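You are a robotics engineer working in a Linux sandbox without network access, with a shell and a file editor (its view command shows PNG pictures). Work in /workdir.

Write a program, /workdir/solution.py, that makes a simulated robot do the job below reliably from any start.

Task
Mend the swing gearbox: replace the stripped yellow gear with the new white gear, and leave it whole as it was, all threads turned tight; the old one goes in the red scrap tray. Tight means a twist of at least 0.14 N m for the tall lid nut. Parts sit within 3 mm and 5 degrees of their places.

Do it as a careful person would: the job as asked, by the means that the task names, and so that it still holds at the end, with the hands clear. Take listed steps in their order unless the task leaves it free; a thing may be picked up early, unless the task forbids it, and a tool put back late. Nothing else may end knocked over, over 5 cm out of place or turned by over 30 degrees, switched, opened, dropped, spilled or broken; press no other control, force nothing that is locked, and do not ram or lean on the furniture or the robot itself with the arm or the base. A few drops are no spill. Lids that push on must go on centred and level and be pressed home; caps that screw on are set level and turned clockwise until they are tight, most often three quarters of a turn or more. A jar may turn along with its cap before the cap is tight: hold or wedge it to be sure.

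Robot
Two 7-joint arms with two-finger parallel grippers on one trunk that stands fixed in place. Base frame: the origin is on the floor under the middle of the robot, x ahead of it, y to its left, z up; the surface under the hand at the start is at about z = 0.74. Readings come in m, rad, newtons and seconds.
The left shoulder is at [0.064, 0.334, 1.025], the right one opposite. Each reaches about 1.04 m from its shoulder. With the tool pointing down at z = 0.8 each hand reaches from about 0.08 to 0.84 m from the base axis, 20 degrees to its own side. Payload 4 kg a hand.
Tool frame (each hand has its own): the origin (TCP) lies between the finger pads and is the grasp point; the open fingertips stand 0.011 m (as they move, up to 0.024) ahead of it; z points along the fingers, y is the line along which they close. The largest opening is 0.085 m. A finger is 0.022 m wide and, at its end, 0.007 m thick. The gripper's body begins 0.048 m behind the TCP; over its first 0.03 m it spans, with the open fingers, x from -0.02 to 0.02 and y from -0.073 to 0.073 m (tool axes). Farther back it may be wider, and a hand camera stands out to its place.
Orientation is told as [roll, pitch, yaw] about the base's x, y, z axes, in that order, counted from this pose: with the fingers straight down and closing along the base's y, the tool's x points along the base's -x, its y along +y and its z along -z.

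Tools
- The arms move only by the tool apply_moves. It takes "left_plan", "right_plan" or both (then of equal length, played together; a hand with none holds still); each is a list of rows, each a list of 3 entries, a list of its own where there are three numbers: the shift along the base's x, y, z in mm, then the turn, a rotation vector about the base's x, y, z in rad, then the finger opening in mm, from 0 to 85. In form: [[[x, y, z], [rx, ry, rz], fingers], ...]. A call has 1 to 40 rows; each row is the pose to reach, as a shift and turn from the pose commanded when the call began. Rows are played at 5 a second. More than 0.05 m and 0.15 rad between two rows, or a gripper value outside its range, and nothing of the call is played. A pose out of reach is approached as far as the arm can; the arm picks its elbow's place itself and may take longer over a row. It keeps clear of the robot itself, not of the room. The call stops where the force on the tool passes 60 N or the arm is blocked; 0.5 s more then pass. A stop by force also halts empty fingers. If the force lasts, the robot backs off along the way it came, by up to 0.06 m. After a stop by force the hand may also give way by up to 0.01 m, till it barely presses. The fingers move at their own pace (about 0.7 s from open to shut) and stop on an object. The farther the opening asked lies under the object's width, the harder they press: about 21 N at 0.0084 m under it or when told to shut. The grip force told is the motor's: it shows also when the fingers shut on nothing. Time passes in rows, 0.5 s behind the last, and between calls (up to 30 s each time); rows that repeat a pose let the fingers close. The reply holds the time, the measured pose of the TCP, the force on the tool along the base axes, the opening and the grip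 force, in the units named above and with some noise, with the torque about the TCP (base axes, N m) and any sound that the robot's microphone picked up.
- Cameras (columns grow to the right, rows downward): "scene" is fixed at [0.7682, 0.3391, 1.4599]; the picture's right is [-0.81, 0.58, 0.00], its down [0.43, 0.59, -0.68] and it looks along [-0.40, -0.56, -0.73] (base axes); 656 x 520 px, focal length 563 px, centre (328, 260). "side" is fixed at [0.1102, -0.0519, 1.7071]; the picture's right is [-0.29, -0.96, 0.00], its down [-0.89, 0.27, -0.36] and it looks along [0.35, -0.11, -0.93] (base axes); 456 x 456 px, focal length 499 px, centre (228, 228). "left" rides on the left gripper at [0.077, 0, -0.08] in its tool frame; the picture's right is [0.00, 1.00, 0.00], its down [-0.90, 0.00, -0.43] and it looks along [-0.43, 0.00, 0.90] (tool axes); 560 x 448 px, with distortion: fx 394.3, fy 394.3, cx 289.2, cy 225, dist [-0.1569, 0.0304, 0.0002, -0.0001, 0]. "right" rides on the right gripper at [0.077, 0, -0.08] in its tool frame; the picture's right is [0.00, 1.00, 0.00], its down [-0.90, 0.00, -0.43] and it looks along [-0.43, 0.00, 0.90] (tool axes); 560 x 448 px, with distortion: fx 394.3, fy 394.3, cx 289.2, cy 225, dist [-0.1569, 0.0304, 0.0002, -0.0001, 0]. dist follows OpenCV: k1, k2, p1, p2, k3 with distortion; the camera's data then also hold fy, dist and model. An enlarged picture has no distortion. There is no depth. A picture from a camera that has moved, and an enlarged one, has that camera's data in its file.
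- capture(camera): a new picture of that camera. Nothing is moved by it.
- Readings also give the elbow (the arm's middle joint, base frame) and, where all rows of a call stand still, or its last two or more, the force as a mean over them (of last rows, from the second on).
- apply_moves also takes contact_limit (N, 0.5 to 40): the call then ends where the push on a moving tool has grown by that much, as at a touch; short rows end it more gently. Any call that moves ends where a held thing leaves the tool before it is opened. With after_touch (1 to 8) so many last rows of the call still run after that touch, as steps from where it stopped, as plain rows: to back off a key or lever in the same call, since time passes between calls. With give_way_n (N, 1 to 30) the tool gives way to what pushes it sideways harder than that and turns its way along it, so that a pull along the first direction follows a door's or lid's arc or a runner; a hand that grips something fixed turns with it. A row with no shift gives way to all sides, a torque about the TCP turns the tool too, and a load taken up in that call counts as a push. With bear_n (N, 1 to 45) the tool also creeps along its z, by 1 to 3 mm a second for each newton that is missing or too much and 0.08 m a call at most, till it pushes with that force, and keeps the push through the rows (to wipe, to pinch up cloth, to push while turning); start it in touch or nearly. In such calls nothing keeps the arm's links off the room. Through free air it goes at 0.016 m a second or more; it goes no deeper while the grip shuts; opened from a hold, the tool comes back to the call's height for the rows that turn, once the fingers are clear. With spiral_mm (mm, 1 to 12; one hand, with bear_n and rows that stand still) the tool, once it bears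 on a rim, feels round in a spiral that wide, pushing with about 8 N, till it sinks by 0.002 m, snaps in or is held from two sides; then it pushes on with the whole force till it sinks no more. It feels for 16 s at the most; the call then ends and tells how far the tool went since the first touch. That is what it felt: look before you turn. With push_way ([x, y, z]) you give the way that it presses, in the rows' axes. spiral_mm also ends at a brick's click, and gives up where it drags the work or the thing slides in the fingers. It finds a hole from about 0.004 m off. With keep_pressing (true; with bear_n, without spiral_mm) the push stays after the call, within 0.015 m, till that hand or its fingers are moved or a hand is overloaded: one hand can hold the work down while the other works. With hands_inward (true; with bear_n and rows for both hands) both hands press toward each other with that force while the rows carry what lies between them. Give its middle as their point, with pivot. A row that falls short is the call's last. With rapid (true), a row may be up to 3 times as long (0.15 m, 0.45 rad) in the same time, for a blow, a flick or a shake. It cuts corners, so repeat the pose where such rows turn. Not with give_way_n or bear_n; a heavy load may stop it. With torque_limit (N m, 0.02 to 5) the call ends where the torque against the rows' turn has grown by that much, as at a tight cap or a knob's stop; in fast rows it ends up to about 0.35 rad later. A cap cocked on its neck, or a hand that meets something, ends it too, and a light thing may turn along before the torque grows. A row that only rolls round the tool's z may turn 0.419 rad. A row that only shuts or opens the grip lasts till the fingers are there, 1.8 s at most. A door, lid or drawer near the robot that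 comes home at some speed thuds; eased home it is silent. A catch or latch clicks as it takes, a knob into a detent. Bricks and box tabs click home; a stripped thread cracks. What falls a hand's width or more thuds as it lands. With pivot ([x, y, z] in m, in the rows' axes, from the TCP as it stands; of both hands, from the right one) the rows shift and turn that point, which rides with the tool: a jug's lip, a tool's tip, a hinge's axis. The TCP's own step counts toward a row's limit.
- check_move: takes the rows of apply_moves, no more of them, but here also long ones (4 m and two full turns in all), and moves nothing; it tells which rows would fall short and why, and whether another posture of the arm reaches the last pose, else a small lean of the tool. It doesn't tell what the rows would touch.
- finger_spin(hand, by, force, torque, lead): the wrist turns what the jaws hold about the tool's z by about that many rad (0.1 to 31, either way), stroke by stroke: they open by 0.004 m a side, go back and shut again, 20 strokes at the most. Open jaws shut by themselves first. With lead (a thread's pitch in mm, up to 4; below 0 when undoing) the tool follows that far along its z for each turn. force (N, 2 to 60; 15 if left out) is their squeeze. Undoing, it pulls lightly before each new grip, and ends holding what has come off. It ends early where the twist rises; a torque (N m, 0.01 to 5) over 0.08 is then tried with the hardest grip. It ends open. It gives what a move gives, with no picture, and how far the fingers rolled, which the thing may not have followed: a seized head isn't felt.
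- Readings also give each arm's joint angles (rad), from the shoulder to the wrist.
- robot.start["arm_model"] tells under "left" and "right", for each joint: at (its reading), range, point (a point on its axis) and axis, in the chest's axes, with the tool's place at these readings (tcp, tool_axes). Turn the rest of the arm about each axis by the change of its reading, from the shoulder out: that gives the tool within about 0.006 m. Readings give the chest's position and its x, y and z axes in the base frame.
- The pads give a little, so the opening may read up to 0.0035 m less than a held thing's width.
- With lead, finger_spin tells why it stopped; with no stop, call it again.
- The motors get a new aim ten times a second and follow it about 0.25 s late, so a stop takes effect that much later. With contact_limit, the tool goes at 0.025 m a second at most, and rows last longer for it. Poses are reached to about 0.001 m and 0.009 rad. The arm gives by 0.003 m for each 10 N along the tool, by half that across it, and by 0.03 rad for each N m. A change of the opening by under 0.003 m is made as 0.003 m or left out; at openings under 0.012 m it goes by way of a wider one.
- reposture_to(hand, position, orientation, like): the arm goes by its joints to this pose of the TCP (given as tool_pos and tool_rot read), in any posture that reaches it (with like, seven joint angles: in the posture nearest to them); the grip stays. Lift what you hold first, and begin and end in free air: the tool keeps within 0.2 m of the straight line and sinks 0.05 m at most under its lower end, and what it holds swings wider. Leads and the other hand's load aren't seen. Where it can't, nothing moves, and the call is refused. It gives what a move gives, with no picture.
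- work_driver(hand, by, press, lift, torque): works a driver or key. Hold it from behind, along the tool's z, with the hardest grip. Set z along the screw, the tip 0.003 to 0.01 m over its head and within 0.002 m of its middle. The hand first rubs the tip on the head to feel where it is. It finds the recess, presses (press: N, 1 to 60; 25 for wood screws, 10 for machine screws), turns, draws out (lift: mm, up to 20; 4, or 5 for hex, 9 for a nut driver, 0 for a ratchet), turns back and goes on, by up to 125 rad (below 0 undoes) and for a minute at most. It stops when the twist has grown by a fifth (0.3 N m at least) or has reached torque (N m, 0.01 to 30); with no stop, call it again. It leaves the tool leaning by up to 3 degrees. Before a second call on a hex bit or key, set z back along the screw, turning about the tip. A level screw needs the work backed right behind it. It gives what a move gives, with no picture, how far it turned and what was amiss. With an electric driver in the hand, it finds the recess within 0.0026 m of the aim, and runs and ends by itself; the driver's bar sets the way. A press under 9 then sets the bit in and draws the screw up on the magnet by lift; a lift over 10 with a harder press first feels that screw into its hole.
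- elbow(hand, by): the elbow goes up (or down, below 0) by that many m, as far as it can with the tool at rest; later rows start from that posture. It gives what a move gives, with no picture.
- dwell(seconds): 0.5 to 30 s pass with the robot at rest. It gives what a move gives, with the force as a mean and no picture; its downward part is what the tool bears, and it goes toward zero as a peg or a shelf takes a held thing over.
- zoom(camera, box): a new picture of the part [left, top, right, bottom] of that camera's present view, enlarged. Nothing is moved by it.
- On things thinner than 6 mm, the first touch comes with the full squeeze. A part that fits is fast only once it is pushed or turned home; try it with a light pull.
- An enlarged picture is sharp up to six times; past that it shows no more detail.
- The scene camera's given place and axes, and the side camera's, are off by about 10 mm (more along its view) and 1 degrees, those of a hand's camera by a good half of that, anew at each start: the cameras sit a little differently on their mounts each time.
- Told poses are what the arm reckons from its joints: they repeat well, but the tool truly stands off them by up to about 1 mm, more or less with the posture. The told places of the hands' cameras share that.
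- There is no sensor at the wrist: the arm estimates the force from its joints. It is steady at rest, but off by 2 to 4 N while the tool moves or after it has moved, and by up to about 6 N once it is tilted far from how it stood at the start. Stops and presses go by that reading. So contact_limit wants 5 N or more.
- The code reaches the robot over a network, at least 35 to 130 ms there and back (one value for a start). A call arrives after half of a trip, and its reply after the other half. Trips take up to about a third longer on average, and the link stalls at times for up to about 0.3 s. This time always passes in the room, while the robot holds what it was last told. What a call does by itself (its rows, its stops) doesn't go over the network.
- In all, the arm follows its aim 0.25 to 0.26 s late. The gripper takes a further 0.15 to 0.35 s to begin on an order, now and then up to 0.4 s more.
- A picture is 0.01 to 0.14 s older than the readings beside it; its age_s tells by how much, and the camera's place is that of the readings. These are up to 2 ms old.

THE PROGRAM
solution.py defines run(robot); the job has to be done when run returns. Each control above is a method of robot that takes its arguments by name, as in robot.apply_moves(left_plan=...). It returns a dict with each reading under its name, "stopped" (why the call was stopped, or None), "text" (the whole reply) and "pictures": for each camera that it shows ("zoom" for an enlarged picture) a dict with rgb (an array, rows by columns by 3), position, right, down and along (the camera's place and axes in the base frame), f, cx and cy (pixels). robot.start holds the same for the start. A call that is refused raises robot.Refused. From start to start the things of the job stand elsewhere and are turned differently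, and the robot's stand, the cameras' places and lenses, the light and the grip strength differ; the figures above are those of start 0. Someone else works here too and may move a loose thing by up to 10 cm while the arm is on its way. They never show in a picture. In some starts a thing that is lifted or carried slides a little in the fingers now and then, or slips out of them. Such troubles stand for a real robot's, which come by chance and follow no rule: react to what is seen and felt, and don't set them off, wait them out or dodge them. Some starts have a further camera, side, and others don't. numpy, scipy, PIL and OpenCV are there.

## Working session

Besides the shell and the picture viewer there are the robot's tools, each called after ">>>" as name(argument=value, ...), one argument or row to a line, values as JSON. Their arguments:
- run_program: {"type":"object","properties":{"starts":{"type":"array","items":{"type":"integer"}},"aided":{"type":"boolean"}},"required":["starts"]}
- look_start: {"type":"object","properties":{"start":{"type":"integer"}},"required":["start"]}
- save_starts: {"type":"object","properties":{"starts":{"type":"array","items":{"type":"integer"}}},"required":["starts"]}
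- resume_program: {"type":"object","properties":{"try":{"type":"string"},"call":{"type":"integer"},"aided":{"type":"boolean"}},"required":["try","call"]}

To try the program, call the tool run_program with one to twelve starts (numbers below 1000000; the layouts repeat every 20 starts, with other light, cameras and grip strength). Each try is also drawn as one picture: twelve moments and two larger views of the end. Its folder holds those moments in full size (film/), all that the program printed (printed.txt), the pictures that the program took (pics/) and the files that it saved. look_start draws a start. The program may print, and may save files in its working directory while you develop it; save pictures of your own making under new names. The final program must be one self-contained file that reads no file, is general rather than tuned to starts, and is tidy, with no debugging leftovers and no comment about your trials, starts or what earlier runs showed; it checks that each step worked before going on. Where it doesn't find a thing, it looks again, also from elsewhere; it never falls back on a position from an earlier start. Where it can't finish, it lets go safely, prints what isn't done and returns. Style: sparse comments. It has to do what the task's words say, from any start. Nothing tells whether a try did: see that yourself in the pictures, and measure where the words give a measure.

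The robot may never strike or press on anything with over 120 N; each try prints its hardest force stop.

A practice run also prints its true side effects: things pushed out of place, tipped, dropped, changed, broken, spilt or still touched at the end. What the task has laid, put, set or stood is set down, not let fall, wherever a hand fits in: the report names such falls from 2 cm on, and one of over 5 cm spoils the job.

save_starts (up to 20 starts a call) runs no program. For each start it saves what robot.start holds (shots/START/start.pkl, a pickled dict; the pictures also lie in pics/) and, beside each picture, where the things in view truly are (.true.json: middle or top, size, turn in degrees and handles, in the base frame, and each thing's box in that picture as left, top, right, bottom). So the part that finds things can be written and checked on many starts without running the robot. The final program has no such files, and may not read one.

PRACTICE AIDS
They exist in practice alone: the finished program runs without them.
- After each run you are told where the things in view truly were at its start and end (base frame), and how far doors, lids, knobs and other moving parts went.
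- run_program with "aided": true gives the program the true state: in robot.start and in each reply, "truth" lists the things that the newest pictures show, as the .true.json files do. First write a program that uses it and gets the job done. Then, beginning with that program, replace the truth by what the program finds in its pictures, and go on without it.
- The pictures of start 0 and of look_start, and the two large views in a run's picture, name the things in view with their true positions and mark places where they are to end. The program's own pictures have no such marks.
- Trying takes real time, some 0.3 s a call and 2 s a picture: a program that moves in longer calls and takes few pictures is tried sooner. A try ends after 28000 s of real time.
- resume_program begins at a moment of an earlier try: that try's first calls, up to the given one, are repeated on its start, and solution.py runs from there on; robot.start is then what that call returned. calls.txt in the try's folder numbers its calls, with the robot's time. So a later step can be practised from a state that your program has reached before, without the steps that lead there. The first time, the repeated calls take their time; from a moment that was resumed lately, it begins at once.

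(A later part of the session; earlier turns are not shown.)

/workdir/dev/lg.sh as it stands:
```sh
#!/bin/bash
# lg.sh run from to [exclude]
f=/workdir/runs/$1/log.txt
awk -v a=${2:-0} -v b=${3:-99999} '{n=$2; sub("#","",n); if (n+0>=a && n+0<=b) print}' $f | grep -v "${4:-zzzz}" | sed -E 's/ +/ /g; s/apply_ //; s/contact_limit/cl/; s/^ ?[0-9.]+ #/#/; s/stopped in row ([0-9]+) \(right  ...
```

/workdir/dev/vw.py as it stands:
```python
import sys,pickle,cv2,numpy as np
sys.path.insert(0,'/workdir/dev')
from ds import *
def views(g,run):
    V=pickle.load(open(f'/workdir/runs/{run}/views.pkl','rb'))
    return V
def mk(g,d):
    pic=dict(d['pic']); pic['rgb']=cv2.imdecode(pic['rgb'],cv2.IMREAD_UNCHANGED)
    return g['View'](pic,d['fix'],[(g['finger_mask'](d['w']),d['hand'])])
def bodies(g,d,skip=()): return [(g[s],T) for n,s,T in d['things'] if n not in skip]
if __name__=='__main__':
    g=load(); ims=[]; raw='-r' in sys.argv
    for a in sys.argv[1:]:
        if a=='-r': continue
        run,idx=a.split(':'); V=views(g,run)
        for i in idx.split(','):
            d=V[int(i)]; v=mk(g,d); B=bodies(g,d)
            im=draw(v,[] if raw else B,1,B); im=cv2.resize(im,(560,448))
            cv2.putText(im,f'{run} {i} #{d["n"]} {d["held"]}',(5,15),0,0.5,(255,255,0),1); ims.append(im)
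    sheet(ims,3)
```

```bash
cd /workdir; grep -h "HARNESS" runs/036_*/log.txt | wc -l; for s in 0 7 12; do echo == $s; n=$(grep -n HARNESS runs/036_start$s/log.txt | tail -1 | sed -E 's/.*#([0-9]+) .*/\1/'); W=150 dev/lg.sh 036_start$s $n 9999 "apply_\| fit \|look \|track\|find_part\|sight_held\|repost\|CHECK\|TRUE \(table\|red\|gearbox p\)" | head -42; done
```

```text
20
== 0
#192 HARNESS left the tool old gear [393.61 -180.03 907.89]
#193 TRUE stripped yellow gear (0.468, -0.181, 0.76) -108.0 123
#195 seek old gear
#204 -> find_on_post old gear 0.02 [392.27 -147.24 799.62] r[0.002, -0.001, 0.201]
#216 -> find_loose old gear 0.63 [476.47 -178.91 765.83] r[0.25, -2.125, 0.059]
#216 -> seek old gear None [476.47 -178.91 765.83] r[0.25, -2.125, 0.059]
#216 take old gear
#217 -> choose_grasp old gear hand [469.37 -187.17 780.99] r[-0.336, 0.579, -2.853] w34 o40 proper False clr -14.7
#221 -> sight old gear True local [86.25 -29.86 25.14] r[0.248, -2.127, 0.06]
#221 grip old gear
#224 -> grip old gear False [476.27 -179.13 764.79] r[0.248, -2.127, 0.06]
#224 seek old gear
#238 -> find_loose old gear 0.63 [476.43 -178.99 765.53] r[0.84, -1.968, -0.228]
#238 -> seek old gear None [476.43 -178.99 765.53] r[0.84, -1.968, -0.228]
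#239 -> choose_grasp old gear hand [472.24 -186.76 781.27] r[-0.348, 0.432, -2.818] w34 o40 proper False clr -14.7
#243 -> sight old gear True local [86.32 -29.77 24.95] r[0.842, -1.971, -0.227]
#243 grip old gear
#246 -> grip old gear False [476.33 -179.04 764.6 ] r[0.842, -1.971, -0.227]
#246 seek old gear
#260 -> find_loose old gear 0.56 [476.41 -178.77 765.46] r[0.237, -2.132, 0.071]
#260 -> seek old gear None [476.41 -178.77 765.46] r[0.237, -2.132, 0.071]
#261 -> choose_grasp old gear hand [469.3 -186.96 780.63] r[-0.329, 0.58, -2.848] w34 o40 proper False clr -14.1
#265 -> sight old gear True local [86.31 -29.88 25.05] r[0.255, -2.129, 0.058]
#265 grip old gear
#268 -> grip old gear False [476.33 -179.15 764.7 ] r[0.255, -2.129, 0.058]
#268 seek old gear
#283 -> find_loose old gear 0.62 [476.45 -178.92 765.67] r[0.83, -1.973, -0.22]
#283 -> seek old gear None [476.45 -178.92 765.67] r[0.83, -1.973, -0.22]
#284 -> choose_grasp old gear hand [472.23 -186.63 781.44] r[-0.344, 0.433, -2.817] w34 o40 proper False clr -14.7
#289 -> sight old gear True local [86.49 -29.82 24.79] r[0.839, -1.971, -0.225]
#289 seek old gear
#303 -> find_loose old gear 0.54 [476.48 -179.1 765.78] r[0.302, -2.129, 0.035]
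#303 -> seek old gear None [476.48 -179.1 765.78] r[0.302, -2.129, 0.035]
#304 -> choose_grasp old gear hand [472.32 -186.82 781.51] r[-0.345, 0.433, -2.814] w34 o40 proper False clr -14.6
#308 -> sight old gear True local [86.09 -29.88 24.81] r[0.249, -2.127, 0.061]
#308 grip old gear
#311 -> grip old gear False [476.1 -179.15 764.46] r[0.249, -2.127, 0.061]
#311 seek old gear
#325 -> find_loose old gear 0.62 [476.32 -178.95 765.85] r[0.263, -2.129, 0.056]
#325 -> seek old gear None [476.32 -178.95 765.85] r[0.263, -2.129, 0.056]
#326 -> choose_grasp old gear hand [471.99 -186.45 781.68] r[-0.331, 0.434, -2.819] w34 o40 proper False clr -14.5
#331 -> sight old gear True local [86.26 -29.96 25.03] r[0.25, -2.128, 0.061]
== 7
#237 HARNESS left the tool new gear [326.08 -126.64 908.41]
#238 TRUE new white gear (0.324, -0.14, 0.751) -179.0 124
#240 seek new gear
#249 -> find_on_post new gear 0.12 [391.63 -152.34 796.43] r[0.001, 0.002, 0.176]
#265 -> find_loose new gear 0.41 [316.17 -135.79 758. ] r[1.349, 1.692, 0.221]
#281 -> find_loose new gear 0.39 [315.9 -135.78 757.74] r[1.364, 1.668, 0.246]
#297 -> find_loose new gear 0.15 [324.21 25.09 766.88] r[-0.161, -1.113, 0.145]
#313 -> find_loose new gear 0.44 [316.11 -136.02 757.88] r[0.263, 2.147, -0.309]
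#313 -> seek new gear None [316.11 -136.02 757.88] r[0.263, 2.147, -0.309]
#313 take new gear
#314 -> choose_grasp new gear hand [320.14 -139.34 767.6 ] r[-0.101, -0.149, 2.65] w34 o48 proper False clr 1.4
#318 -> sight new gear True local [-72.85 13.01 17.98] r[0.287, 2.139, -0.305]
#318 grip new gear
#321 TRUE new white gear (0.324, -0.141, 0.752) -177.0 124
#322 TRUE new white gear (0.324, -0.141, 0.751) -179.0 124
#323 -> grip new gear False [316.57 -136.63 758.44] r[0.287, 2.139, -0.305]
#323 seek new gear
#336 -> find_loose new gear 0.36 [28.49 -400.8 774.53] r[-0.877, 1.885, 0.225]
#353 -> find_loose new gear 0.18 [369.39 -172.74 798.77] r[0.332, 1.854, 0.135]
#369 -> find_loose new gear 0.40 [315.28 -136.65 757.98] r[1.367, 1.687, 0.219]
#385 -> find_loose new gear 0.41 [315.48 -136.42 757.92] r[1.363, 1.682, 0.23]
#401 -> find_loose new gear 0.36 [361.15 -132.27 749.25] r[0.109, -1.548, -0.075]
#417 -> find_loose new gear 0.29 [395.65 -125.2 804.2 ] r[2.146, -0.008, -0.017]
#433 -> find_loose new gear 0.46 [315.46 -136.59 758.18] r[1.358, 1.683, 0.226]
#449 -> find_loose new gear 0.40 [315.33 -136.37 757.99] r[1.349, 1.685, 0.216]
#467 -> find_loose new gear 0.42 [315.55 -136.48 758.01] r[1.361, 1.674, 0.232]
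#482 -> find_loose new gear 0.25 [382.5 -34.72 764.11] r[2.129, -0.012, 0.008]
#498 -> find_loose new gear 0.25 [331.63 27.62 776.18] r[-0.026, -1.576, 0.02]
#514 -> find_loose new gear 0.39 [315.2 -136.59 758.44] r[0.241, 2.136, -0.339]
#527 -> find_loose new gear 0.20 [306.87 99.95 768.86] r[-1.582, -0.005, -0.002]
#540 -> find_loose new gear 0.27 [389.11 -207.77 811.54] r[-1.033, 0.015, 0.011]
#540 -> seek new gear None [361.15 -132.27 749.25] r[0.109, -1.548, -0.075]
#541 -> choose_grasp new gear hand [342.16 -128.62 767.88] r[-0.192, 0.0, -0.002] w15 o29 proper False clr -0.1
#545 -> sight new gear False local [-28.27 17.37 8.79] r[0.109, -1.548, -0.075]
#545 seek new gear
#563 -> find_loose new gear 0.40 [315.29 -136.49 757.63] r[1.357, 1.691, 0.219]
#579 -> find_loose new gear 0.39 [314.99 -136.47 757.3 ] r[1.364, 1.673, 0.237]
#595 -> find_loose new gear 0.15 [388.52 -176.31 806.4 ] r[0.232, -2.171, 0.16]
#611 -> find_loose new gear 0.42 [315.36 -136.41 758. ] r[1.354, 1.682, 0.219]
#627 -> find_loose new gear 0.26 [398.85 107.26 767.65] r[-2.014, 0.056, 0.031]
#645 -> find_loose new gear 0.30 [396.89 -125.34 804.35] r[2.146, -0.067, 0.015]
#661 -> find_loose new gear 0.37 [315.28 -136.38 757.67] r[1.338, 1.702, 0.2]
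== 12
#252 HARNESS left the tool spring [351.81 -89.2 900.11]
#253 TRUE clutch spring (0.378, -0.018, 0.759) -125.0 90
#255 seek spring
#264 -> find_on_post spring 0.31 [387.9 -146.88 811.97] r[0.001, -0.002, -0.008]
#273 -> find_on_post spring 0.04 [292.34 5.28 752.01] r[0.0, -0.001, -0.005]
#289 -> find_loose spring 0.02 [405.13 -129.8 768.77] r[-1.641, 0.0, -0.008]
#302 -> find_loose spring 0.22 [385.81 -337.03 744. ] r[-0.114, 0.667, -0.027]
#318 -> find_loose spring 0.16 [384.24 -352.63 744.45] r[0.084, 0.013, -0.0]
#337 -> find_loose spring 0.20 [570.63 -209.42 745.71] r[0.846, -0.219, 0.017]
#344 -> find_loose spring 0.30 [386.46 -185.83 755.37] r[-0.168, 1.585, -0.084]
#351 -> find_loose spring 0.00 None
#367 -> find_loose spring 0.03 [404.97 -129.69 769.01] r[-1.643, 0.0, -0.008]
#381 -> find_loose spring 0.19 [391.03 -109.98 793.31] r[0.798, -0.013, -0.008]
#391 -> find_loose spring 0.29 [375.52 -181.69 785.16] r[0.406, 0.026, 0.006]
#398 -> find_loose spring 0.00 None
#417 -> find_loose spring 0.09 [500.13 245.41 748.12] r[1.445, -0.308, -0.007]
#424 -> find_loose spring 0.00 None
#431 -> find_loose spring 0.00 None
#436 -> find_loose spring 0.00 None
#436 -> seek spring None [387.9 -146.88 811.97] r[0.001, -0.002, -0.008]
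#436 take spring
#437 -> choose_grasp spring hand [387.86 -146.91 836.97] r[-0.002, -0.001, 1.562] w14 o25 proper True clr 1.9
#441 -> sight spring True local [-3.14 2.9 71.4 ] r[-0.0, 0.0, -0.0]
#441 grip spring
#446 -> grip spring False [387.18 -147.63 811.65] r[0.002, -0.002, -0.007]
#447 -> choose_grasp spring hand [387.15 -147.67 836.65] r[-0.002, -0.001, 1.825] w14 o25 proper True clr 2.6
#451 -> sight spring False local [-3.14 2.9 71.4 ] r[-0.0, 0.0, -0.0]
#451 seek spring
#460 -> find_on_post spring 0.28 [393.36 -153.2 819.91] r[0.001, -0.002, -0.007]
#476 -> find_loose spring 0.10 [390.47 -187.54 760.09] r[-0.027, 0.133, -0.004]
#492 -> find_loose spring 0.06 [430.13 -464.17 759.97] r[1.037, -0.0, -0.0]
#499 -> find_loose spring 0.00 None
#518 -> find_loose spring 0.22 [571.5 -207.31 748.07] r[-0.476, -1.465, 0.013]
#534 -> find_loose spring 0.11 [376.16 -62.07 755. ] r[1.619, -0.0, 0.001]
#541 -> find_loose spring 0.32 [400.31 -185.51 754.84] r[0.164, -1.561, -0.162]
#548 -> find_loose spring 0.00 None
#564 -> find_loose spring 0.19 [385.59 -119.16 789.44] r[-0.362, 0.506, -0.006]
#580 -> find_loose spring 0.19 [403.72 -195.94 795.32] r[-1.557, -0.0, 0.017]
#587 -> find_loose spring 0.00 None
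#603 -> find_loose spring 0.29 [597.08 -210.14 746.45] r[-0.479, -1.476, 0.059]
#619 -> find_loose spring 0.52 [383.54 -21.55 759.73] r[-0.775, -1.342, 0.009]
#619 -> seek spring None [383.54 -21.55 759.73] r[-0.775, -1.342, 0.009]
```

```bash
cd /workdir; W=170 dev/lg.sh 036_start7 313 324 " fit \|track"; W=170 dev/lg.sh 036_start12 619 700 " fit \|track\|look\|TRUE [^c]" | head -50;  grep "look " runs/036_start12/log.txt | awk '{print $2,$4}' | tr '\n' ' ' | sed 's/.*#257/#257/' | cut -c1-300; grep "look " runs/036_start7/log.txt | awk '{print $2,$4}' | tr '\n' ' ' | sed 's/.*#251/#251/' | cut -c1-300
```

```text
#313 find_part 0.44 [316.11 -136.02 757.88] r[0.263, 2.147, -0.309] 8.3s
#313 -> find_loose new gear 0.44 [316.11 -136.02 757.88] r[0.263, 2.147, -0.309]
#313 -> seek new gear None [316.11 -136.02 757.88] r[0.263, 2.147, -0.309]
#313 take new gear
#314 -> choose_grasp new gear hand [320.14 -139.34 767.6 ] r[-0.101, -0.149, 2.65] w34 o48 proper False clr 1.4
#315 6 [323.3 -145.1 899.7] [-0.101, -0.15, 2.658] F [0.4 -0.5 -0.2] Tz -0.13 w60.0 g0 sw29
#316 21 {'cl': 10} [323. -145. 802.1] [-0.103, -0.15, 2.658] F [0.8 -0.1 0.1] Tz -0.02 w60.0 g0 sw11
#317 look 124 pose-aim [-0.07 0.13 0.18] [1. 1. 0.]
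#318 -> sight new gear True local [-72.85 13.01 17.98] r[0.287, 2.139, -0.305]
#318 grip new gear
#319 2 [322.9 -145.6 802.7] [-0.11, -0.145, 2.65] F [0.6 -0.4 -0.2] Tz -0.13 w48.0 g0 sw11
#320 9 {'cl': 7} [320. -140.6 767.7] [-0.108, -0.145, 2.651] F [0.8 0.6 0.1] Tz -0.13 w47.5 g0 sw5
#321 TRUE new white gear (0.324, -0.141, 0.752) -177.0 124
#321 2 [320.3 -140.5 767.8] [-0.108, -0.145, 2.641] F [1.2 0.8 -0.4] Tz -0.06 w30.7 g23 sw5
#322 TRUE new white gear (0.324, -0.141, 0.751) -179.0 124
#322 2 [320.3 -140.5 767.8] [-0.108, -0.145, 2.641] F [1.3 0.5 -0.4] Tz -0.06 w47.5 g0 sw5
#323 4 [322.6 -146. 802.5] [-0.11, -0.145, 2.643] F [1.4 0.6 -0.2] Tz -0.03 w47.5 g0 sw6
#323 -> grip new gear False [316.57 -136.63 758.44] r[0.287, 2.139, -0.305]
#323 seek new gear
#324 16 [324.5 -135. 1056.8] [0.004, 0.349, 1.574] F [0.4 -0.1 -0.6] Tz -0.33 w47.5 g0 sw-8
#619 find_part 0.52 [383.54 -21.55 759.73] r[-0.775, -1.342, 0.009] 1.0s
#619 -> find_loose spring 0.52 [383.54 -21.55 759.73] r[-0.775, -1.342, 0.009]
#619 -> seek spring None [383.54 -21.55 759.73] r[-0.775, -1.342, 0.009]
#620 -> choose_grasp spring hand [382.06 -20.72 778.61] r[-0.0, 0.0, 2.627] w14 o28 proper False clr -0.4
#621 5 [381.5 -20.2 897.2] [0.001, 0.005, 2.627] F [2. -2.7 1. ] Tz -0.14 w40.0 g0 sw191
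#622 18 {'cl': 10} [381.6 -20.5 813.6] [0.001, 0.004, 2.627] F [0.8 -2.5 1.9] Tz -0.1 w40.0 g0 sw195
#624 -> sight spring True local [-7.57 128.34 19.16] r[-0.78, -1.352, 0.024]
#624 grip spring
#625 2 [381.4 -20.4 813.9] [-0.003, 0.011, 2.643] F [0.8 -2. 0.8] Tz -0.22 w27.9 g0 sw196
#626 9 {'cl': 7} [382.1 -20.3 778.9] [-0.003, 0.011, 2.643] F [0.4 -2.4 1.1] Tz -0.13 w27.9 g0 sw196
#627 TRUE clutch spring (0.379, -0.019, 0.759) -118.0 90
#627 2 [382.3 -20.4 778.8] [-0.003, 0.011, 2.643] F [0.1 -2.3 0.9] Tz -0.15 w14.1 g24 sw197
#628 TRUE clutch spring (0.379, -0.019, 0.773) -118.0 90
#628 4 {'cl': 14} [381.9 -20.1 793.2] [-0.003, 0.011, 2.643] F [0.5 -1.1 -0.4] Tz -0.18 w14.1 g24 sw195
#628 -> grip spring True [383.36 -21.04 774.1 ] r[-0.78, -1.352, 0.024]
#628 -> take spring None [383.36 -21.04 774.1 ] r[-0.78, -1.352, 0.024]
#628 lay_down spring
#630 TRUE clutch spring (0.296, -0.131, 0.881) 176.0 90
#630 11 [296.2 -134.4 900.6] [0.0, 0.003, 1.499] F [1.4 -0.7 0.6] Tz -0.08 w14.1 g24 sw177
#631 TRUE clutch spring (0.296, -0.131, 0.771) 177.0 90
#631 23 {'cl': 10} [296.4 -134.7 790.7] [0.002, 0.005, 1.503] F [0.7 -2.3 1.1] Tz 0.0 w14.1 g24 sw181
#632 TRUE clutch spring (0.296, -0.131, 0.758) 177.0 90
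#632 4 {'cl': 7} [296. -135.1 777.7] [0.002, 0.005, 1.503] F [1.1 -3. 2.4] Tz -0.06 w14.1 g24 sw175
#633 TRUE clutch spring (0.296, -0.132, 0.747) 176.0 90
#633 8 {'cl': 6} [296.7 -135.3 766.8] [0.002, 0.005, 1.501] F [1.6 -2. 2. ] Tz -0.18 w14.1 g24 sw175 STOP8 TOUCH
#634 TRUE clutch spring (0.299, -0.132, 0.746) 176.0 90
#634 2 [296.6 -134.9 766.8] [0.002, 0.005, 1.501] F [0.8 -2.7 0.7] Tz -0.16 w27.9 g0 sw175
#635 6 [296. -135. 811.4] [0.002, 0.003, 1.501] F [0.1 -0.3 -0.7] Tz -0.35 w27.9 g0 sw184
#635 -> lay_down spring None [296.36 -136.9 747.69] r[-0.784, -1.342, -1.113]
#635 seek spring
#636 9 [297. -125. 1056.7] [0.0, 0.348, 1.571] F [-1.1 -1.4 0.1] Tz -0.28 w27.9 g0 sw194
#638 find_part 0.22 [582.3 -207.79 741.16] r[-0.0, -0.0, -0.0] 0.7s
#639 find_part 0.11 [397.94 -98.93 748.11] r[0.0, 0.0, -0.0] 1.2s
#640 find_part 0.04 [511.01 -303.1 743.4 ] r[1.375, -0.613, -0.005] 1.3s
#641 find_part 0.54 [300.01 -125.32 747.72] r[1.491, 0.001, 0.012] 0.2s
#642 find_part 0.26 [384.95 -326.76 735.53] r[0.109, 0.884, 0.011] 1.5s
#643 7 [300.4 -95.9 902.2] [0.005, 0.448, 1.569] F [0.1 -1.4 1. ] Tz -0.22 w27.9 g0 sw195
#646 7 [299.9 -174.4 901.3] [0.001, -0.051, 1.569] F [1.3 -1.8 1.4] Tz -0.1 w27.9 g0 sw119
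#649 14 [335.2 -132. 903.1] [-0.002, 0.003, -3.14] F [0.2 -0.9 2. ] Tz -0.14 w27.9 g0 sw163
#651 find_part 0.52 [299.27 -124.36 747.15] r[1.576, -0.0, 0.02] 0.5s
#651 -> find_loose spring 0.52 [299.27 -124.36 747.15] r[1.576, -0.0, 0.02]
#651 -> seek spring None [299.27 -124.36 747.15] r[1.576, -0.0, 0.02]
#651 take spring
#652 -> choose_grasp spring hand [299.4 -131.06 765.86] r[-0.0, 0.0, 1.59] w14 o28 proper False clr 1.7
#653 12 [299.2 -130.7 898.2] [-0.001, -0.002, 1.59] F [1.5 -1.2 1.2] Tz -0.27 w40.0 g0 sw139
#654 21 {'cl': 10} [299.4 -131.3 800.6] [-0.001, -0.002, 1.59] F [0.4 -1.6 1.6] Tz -0.26 w40.0 g0 sw147
#656 -> sight spring True local [-92.03 25.05 6.55] r[1.573, -0.0, 0.015]
#656 grip spring
#657 2 [299.2 -131. 800.8] [-0.002, 0.007, 1.581] F [1.1 -1.4 1. ] Tz -0.19 w27.9 g0 sw149
#658 9 {'cl': 7} [299.2 -131.2 766. ] [-0.002, 0.007, 1.581] F [0.7 -2.2 1. ] Tz 0.15 w27.9 g0 sw135
#257 72 #260 74 #263 76 #266 78 #269 80 #272 82 #275 84 #282 90 #285 92 #288 94 #291 96 #298 102 #301 104 #304 106 #311 112 #314 114 #317 116 #320 118 #328 124 #332 126 #336 128 #339 130 #346 136 #353 142 #360 148 #363 150 #366 152 #369 154 #374 158 #377 160 #380 162 #383 164 #390 170 #393 172 #400 
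#251 76 #258 82 #261 84 #264 86 #267 88 #274 94 #277 96 #280 98 #283 100 #290 106 #293 108 #296 110 #299 112 #306 118 #309 120 #312 122 #317 124 #325 126 #335 132 #338 134 #344 138 #349 140 #352 142 #355 144 #362 150 #365 152 #368 154 #371 156 #378 162 #381 164 #384 166 #387 168 #392 172 #395 174 #4
```

```bash
cd /workdir; W=170 dev/lg.sh 036_start12 660 730 " fit \|track\|look\|TRUE [^c]\|find_part" | head -40 | cut -c1-150; python3 dev/vw.py 036_start12:84,90,148,154 036_start7:125,121 
```

```text
#660 TRUE clutch spring (0.299, -0.131, 0.76) -179.0 90
#660 4 {'cl': 14} [299.6 -131. 780. ] [-0.002, 0.007, 1.583] F [0.7 -2.4 0.3] Tz -0.16 w13.2 g23 sw140
#660 -> grip spring True [299.68 -124.42 761.09] r[1.573, -0.0, 0.017]
#660 -> take spring None [299.68 -124.42 761.09] r[1.573, -0.0, 0.017]
#660 lay_down spring
#661 TRUE clutch spring (0.299, -0.132, 0.76) -179.0 90
#662 TRUE clutch spring (0.295, -0.13, 0.771) 177.0 90
#662 4 {'cl': 10} [295.9 -129.4 790.7] [-0.002, 0.002, 1.501] F [0.6 -1.7 1. ] Tz -0.01 w13.2 g22 sw144
#663 TRUE clutch spring (0.295, -0.13, 0.758) 177.0 90
#663 4 {'cl': 7} [296. -129.6 777.4] [-0.002, 0.002, 1.501] F [0.4 -1.4 2.1] Tz 0.05 w13.2 g23 sw141
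#664 TRUE clutch spring (0.296, -0.13, 0.747) 177.0 90
#664 8 {'cl': 6} [296.5 -129.9 766.1] [-0.002, 0.002, 1.501] F [-0.3 -0.8 1.1] Tz 0.04 w13.2 g22 sw138 STOP8 TOUCH
#665 TRUE clutch spring (0.296, -0.13, 0.746) 177.0 90
#665 2 [296.4 -129.9 766.1] [-0.002, 0.002, 1.501] F [-0.3 -1.1 0.6] Tz 0.05 w27.9 g0 sw138
#666 6 [295.8 -129.9 811. ] [-0.002, 0.002, 1.501] F [1.5 -2.5 1.6] Tz -0.22 w27.9 g0 sw152
#666 -> lay_down spring None [297.13 -123.26 747.22] r[1.578, -0.0, -0.065]
#666 seek spring
#667 9 [296.7 -124.2 1056.4] [-0.004, 0.351, 1.571] F [1.4 -0.9 -0.7] Tz -0.27 w27.9 g0 sw157
#674 7 [297.3 -93.4 902.2] [0.0, 0.447, 1.571] F [-0.3 -2.4 1.1] Tz -0.1 w27.9 g0 sw191
#677 7 [297.8 -171.4 901.4] [0.002, -0.047, 1.571] F [0. -2.5 -0.3] Tz -0.23 w27.9 g0 sw117
#680 14 [332.1 -129.4 902.2] [-0.002, 0.002, 3.14] F [0.8 -1.8 0.8] Tz -0.33 w27.9 g0 sw162
#682 -> find_loose spring 0.56 [296.39 -136.19 747.57] r[-1.575, 0.0, 0.003]
#682 -> seek spring None [296.39 -136.19 747.57] r[-1.575, 0.0, 0.003]
#682 take spring
#683 -> choose_grasp spring hand [296.37 -129.49 766.28] r[0.0, 0.0, 1.574] w14 o28 proper False clr 2.2
#684 12 [296.4 -129.2 897.1] [-0.005, 0.002, 1.574] F [0.1 -1.3 0.1] Tz -0.23 w40.0 g0 sw136
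#685 21 {'cl': 10} [296.9 -129.2 801.1] [-0.004, 0.002, 1.578] F [-0.8 -2.2 1.8] Tz 0.03 w40.0 g0 sw144
#687 -> sight spring True local [-94.75 13.05 7.06] r[-1.574, 0.0, 0.02]
#687 grip spring
#688 2 [295.8 -130.5 801.4] [-0.004, 0.001, 1.587] F [0.3 -2.1 1.2] Tz -0.08 w27.9 g0 sw144
#689 9 {'cl': 7} [296.7 -130.2 766.4] [-0.002, 0.001, 1.587] F [0.4 -3.2 0.8] Tz -0.24 w27.9 g0 sw129
#690 TRUE clutch spring (0.296, -0.13, 0.747) 179.0 88
#690 2 [296.7 -130.4 766.4] [-0.002, 0.001, 1.587] F [0.2 -2.6 0.9] Tz -0.18 w13.2 g27 sw129
#691 TRUE clutch spring (0.296, -0.13, 0.761) 179.0 88
#691 4 {'cl': 14} [296. -130. 780.1] [-0.002, 0.001, 1.587] F [0.3 -2.2 -0.2] Tz -0.33 w13.2 g27 sw136
#691 -> grip spring True [295.87 -136.23 761.3 ] r[-1.574, 0.0, 0.02]
#691 -> take spring None [295.87 -136.23 761.3 ] r[-1.574, 0.0, 0.02]
#691 lay_down spring
#693 TRUE clutch spring (0.296, -0.13, 0.772) 174.0 88
#693 4 {'cl': 10} [295.8 -130.4 791.4] [-0.005, 0.0, 1.501] F [1. -2.1 0.4] Tz -0.09 w13.2 g26 sw140
```

View /tmp/m.png

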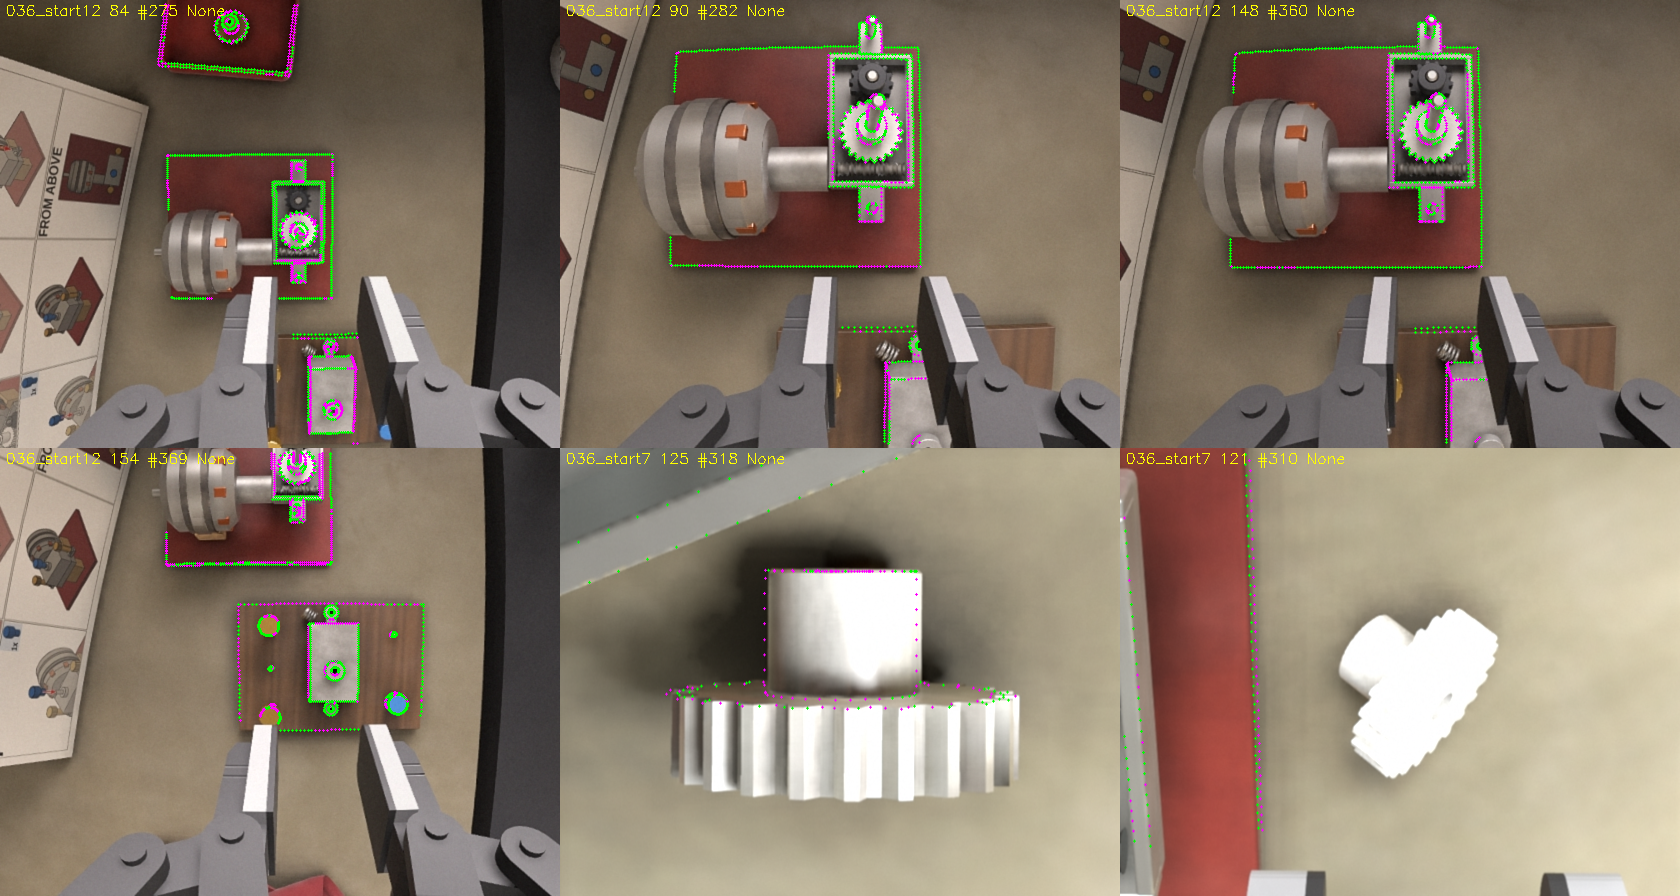

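```bash
cd /workdir; W=200 dev/lg.sh 036_start12 770 9999 " fit \|track\|look\|TRUE\|find_part\|apply_" | tail -32 | cut -c1-230 | uniq -f2 | tail -16; for s in 11 13 14 16; do echo == $s; grep -A1 "HARNESS\|-> choose_grasp.*False\|-> lay_down" runs/036_start$s/log.txt | grep "HARNESS\|TRUE\|choose_grasp\|lay_down" | sed -E 's/ +/ /g' | cut -c1-140; done
```

```text
#832 CHECK right hand would fall short: row 16, 17, 18, 19, 25, 26, 27, 28, 29, 30 (row 16: joint 4 at its end (1 is at the shoulder); short by 0.002 m and 0.105 rad; another posture of the arm reache
#833 CHECK right hand would fall short: row 24 (row 24: the arm would meet the robot's body; short by 0.001 m and 0.052 rad; another posture of the arm reaches the last pose)
#834 CHECK right hand would fall short: row 24 (row 24: the arm would meet the robot's body; short by 0.002 m and 0.105 rad; another posture of the arm reaches the last pose)
#835 CHECK right hand would fall short: row 23 (row 23: the arm would meet the robot's body; short by 0.002 m and 0.105 rad; another posture of the arm reaches the last pose)
#836 CHECK right hand would fall short: row 14, 15, 16, 17, 18, 19, 20, 21, 22, 23, 24, 25, 26, 27, 28, 29, 30 (row 14: joint 4 at its end (1 is at the shoulder); short by 0.003 m and 0.087 rad; anoth
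#837 CHECK right hand would fall short: row 14, 15, 16, 17, 18, 19, 20, 21, 22, 23, 24, 25, 26, 27 (row 14: joint 4 at its end (1 is at the shoulder); short by 0.003 m and 0.14 rad; another posture of
#838 CHECK right hand would fall short: row 23, 25, 27, 28, 29, 30 (row 23: the arm would meet the robot's body; short by 0.002 m and 0.105 rad; another posture of the arm reaches the last pose)
#839 CHECK right hand would fall short: row 15, 16, 17, 18, 19, 20, 21, 22, 23, 24, 25, 26, 27, 28, 29, 30 (row 15: joint 4 at its end (1 is at the shoulder); short by 0.005 m and 0.14 rad; another po
#840 CHECK right hand would fall short: row 23, 25, 26, 27, 28, 29, 30 (row 23: the arm would meet the robot's body; short by 0.001 m and 0.07 rad; another posture of the arm reaches the last pose)
#841 CHECK right hand would fall short: row 15, 16, 17, 18, 19, 20, 21, 22, 26, 27, 28, 29, 30 (row 15: joint 4 at its end (1 is at the shoulder); short by 0.003 m and 0.105 rad; another posture of th
#842 CHECK right hand would fall short: row 13, 14, 15, 16, 17, 18, 19, 20, 21, 22, 23, 24, 25, 26, 27 (row 13: joint 4 at its end (1 is at the shoulder); short by 0.001 m and 0.07 rad; another postur
#843 CHECK right hand would fall short: row 22, 26 (row 22: the arm would meet the robot's body; short by 0.001 m and 0.052 rad; another posture of the arm reaches the last pose)
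#844 CHECK right hand would fall short: row 14, 15, 16, 17, 18, 19, 20, 21, 22, 23, 24, 25, 26, 27 (row 14: joint 4 at its end (1 is at the shoulder); short by 0.003 m and 0.105 rad; no clear posture 
#845 CHECK right hand would fall short: row 16, 17, 18, 19, 24, 25, 26, 27, 28, 29, 30 (row 16: joint 4 at its end (1 is at the shoulder); short by 0.004 m and 0.105 rad; another posture of the arm re
#846 CHECK right hand would fall short: row 13, 14, 15, 16, 17, 18, 19, 20, 21, 22, 23, 24, 25, 26, 27 (row 13: joint 4 at its end (1 is at the shoulder); short by 0.003 m and 0.087 rad; another postu
#847 CHECK right hand would fall short: row 13, 14, 15, 16, 17, 18, 19, 20, 21, 22, 23, 24, 25, 26, 27 (row 13: joint 4 at its end (1 is at the shoulder); short by 0.002 m and 0.07 rad; another postur
== 11
 409.3 #160 HARNESS left the tool lid [ 390.48 -156.1 908.65]
 411.8 #161 TRUE gearbox lid (0.39, -0.156, 0.84) -90.0 22
 580.9 #217 HARNESS left the tool spring [ 371.03 -118.85 899.83]
 583.4 #218 TRUE clutch spring (0.361, -0.103, 0.754) -89.0 0
 627.6 #255 -> choose_grasp spring hand [358.45 -97.86 772.54] r[0.104, 0.0, 2.351] w14 o28 proper False clr -1.3
 680.0 #270 -> lay_down spring None [ 296.38 -148.61 737.95] r[0.003, 0.001, -0.855]
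== 13
 91.7 #55 -> lay_down new gear None [ 274.78 -150.38 740.29] r[-0.0, -0.002, 0.187]
 241.9 #118 HARNESS left the tool lid nut [391.13 -95.2 927.95]
 244.6 #119 TRUE tall lid nut (0.411, -0.027, 0.748) 30.0 81
 282.3 #152 -> choose_grasp lid nut hand [411.13 -41.03 765.14] r[0.0, 0.0, 1.573] w20 o34 proper False clr 1.6
 319.4 #167 -> lay_down lid nut None [ 376.44 -270.43 745.69] r[1.407, 0.003, -0.078]
 331.7 #181 -> choose_grasp lid nut hand [ 373.5 -308.48 766.23] r[-0.011, -0.3, 1.502] w20 o34 proper False clr 0.3
 369.2 #196 -> lay_down lid nut None [275.76 -69.39 739.34] r[0.019, -0.003, 0.432]
 689.3 #362 HARNESS left the tool spring [ 371.41 -116.71 899.72]
 692.7 #363 TRUE clutch spring (0.248, -0.129, 0.746) 50.0 90
 761.7 #418 -> choose_grasp spring hand [ 250.53 -129.54 766.34] r[0.052, 0.0, 2.505] w14 o28 proper False clr 1.3
 796.1 #433 -> lay_down spring None [ 295.91 -143.13 745.14] r[1.095, 1.094, -0.859]
 815.7 #451 -> choose_grasp spring hand [ 295.21 -147.57 765.34] r[0.0, 0.0, 1.571] w14 o28 proper False clr 1.4
 844.3 #465 -> lay_down spring None [ 295.87 -143.41 746.73] r[1.57, -0.0, -0.072]
 863.9 #483 -> choose_grasp spring hand [ 295.63 -154.24 765.58] r[0.002, 0.0, 1.591] w14 o28 proper False clr 1.6
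 897.5 #498 -> lay_down spring None [ 295.95 -143.6 746.26] r[1.487, -0.007, -0.064]
 916.8 #516 -> choose_grasp spring hand [ 296.1 -159.16 766.49] r[0.0, -0.15, 1.571] w14 o28 proper False clr 1.1
 951.7 #531 -> lay_down spring None [ 295.58 -147.86 743.02] r[0.338, 0.002, -0.071]
1016.6 #578 HARNESS left the tool lid [ 389.65 -156.81 909.34]
1020.5 #579 TRUE gearbox lid (0.383, -0.147, 0.833) -99.0 49
== 14
 95.4 #55 -> lay_down new gear None [ 275.91 -150.2 739.77] r[0.0, 0.002, -0.068]
 117.0 #74 HARNESS left the tool knob [ 391.14 -150.4 899.35]
 120.0 #75 TRUE blue swing knob (0.39, -0.15, 0.853) -89.0 0
 481.4 #228 HARNESS left the tool lid nut [ 400.76 -191.59 928.08]
 484.1 #229 TRUE tall lid nut (0.4, -0.188, 0.847) 173.0 0
 652.3 #352 HARNESS left the tool spring [ 399.25 -115.03 900.08]
 655.0 #353 TRUE clutch spring (0.539, -0.019, 0.746) -113.0 180
 702.9 #392 -> choose_grasp spring hand [539.37 -23.63 764.62] r[-0.0, 0.0, 1.571] w14 o20 proper False clr -0.4
 764.7 #407 -> lay_down spring None [295.77 -70.37 739.81] r[-0.002, -0.005, -0.076]
 778.5 #423 -> choose_grasp spring hand [296.04 -68.04 763.87] r[0.02, 0.0, -2.103] w14 o28 proper False clr 0.6
 815.8 #438 -> lay_down spring None [296.44 -70.06 739.74] r[0.025, -0.011, -2.191]
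 830.0 #453 -> choose_grasp spring hand [294.61 -67.93 764.16] r[-0.01, 0.0, 1.567] w14 o28 proper False clr 1.1
 866.9 #468 -> lay_down spring None [295.67 -70.06 738.9 ] r[0.004, 0.004, -0.068]
 885.1 #487 -> choose_grasp spring hand [296.61 -72.2 763.81] r[0.007, 0.0, -2.097] w14 o28 proper False clr 0.8
1057.4 #596 HARNESS left the tool lid [ 391.31 -157.71 905.51]
1059.6 #597 TRUE gearbox lid (0.389, -0.157, 0.817) -90.0 0
== 16
 93.1 #55 -> lay_down new gear None [ 275.16 -149.22 740.89] r[0.002, -0.004, -0.071]
 498.5 #240 HARNESS left the tool new gear [ 351.4 -149.48 907.84]
 501.8 #241 TRUE new white gear (0.285, -0.142, 0.75) -53.0 0
```

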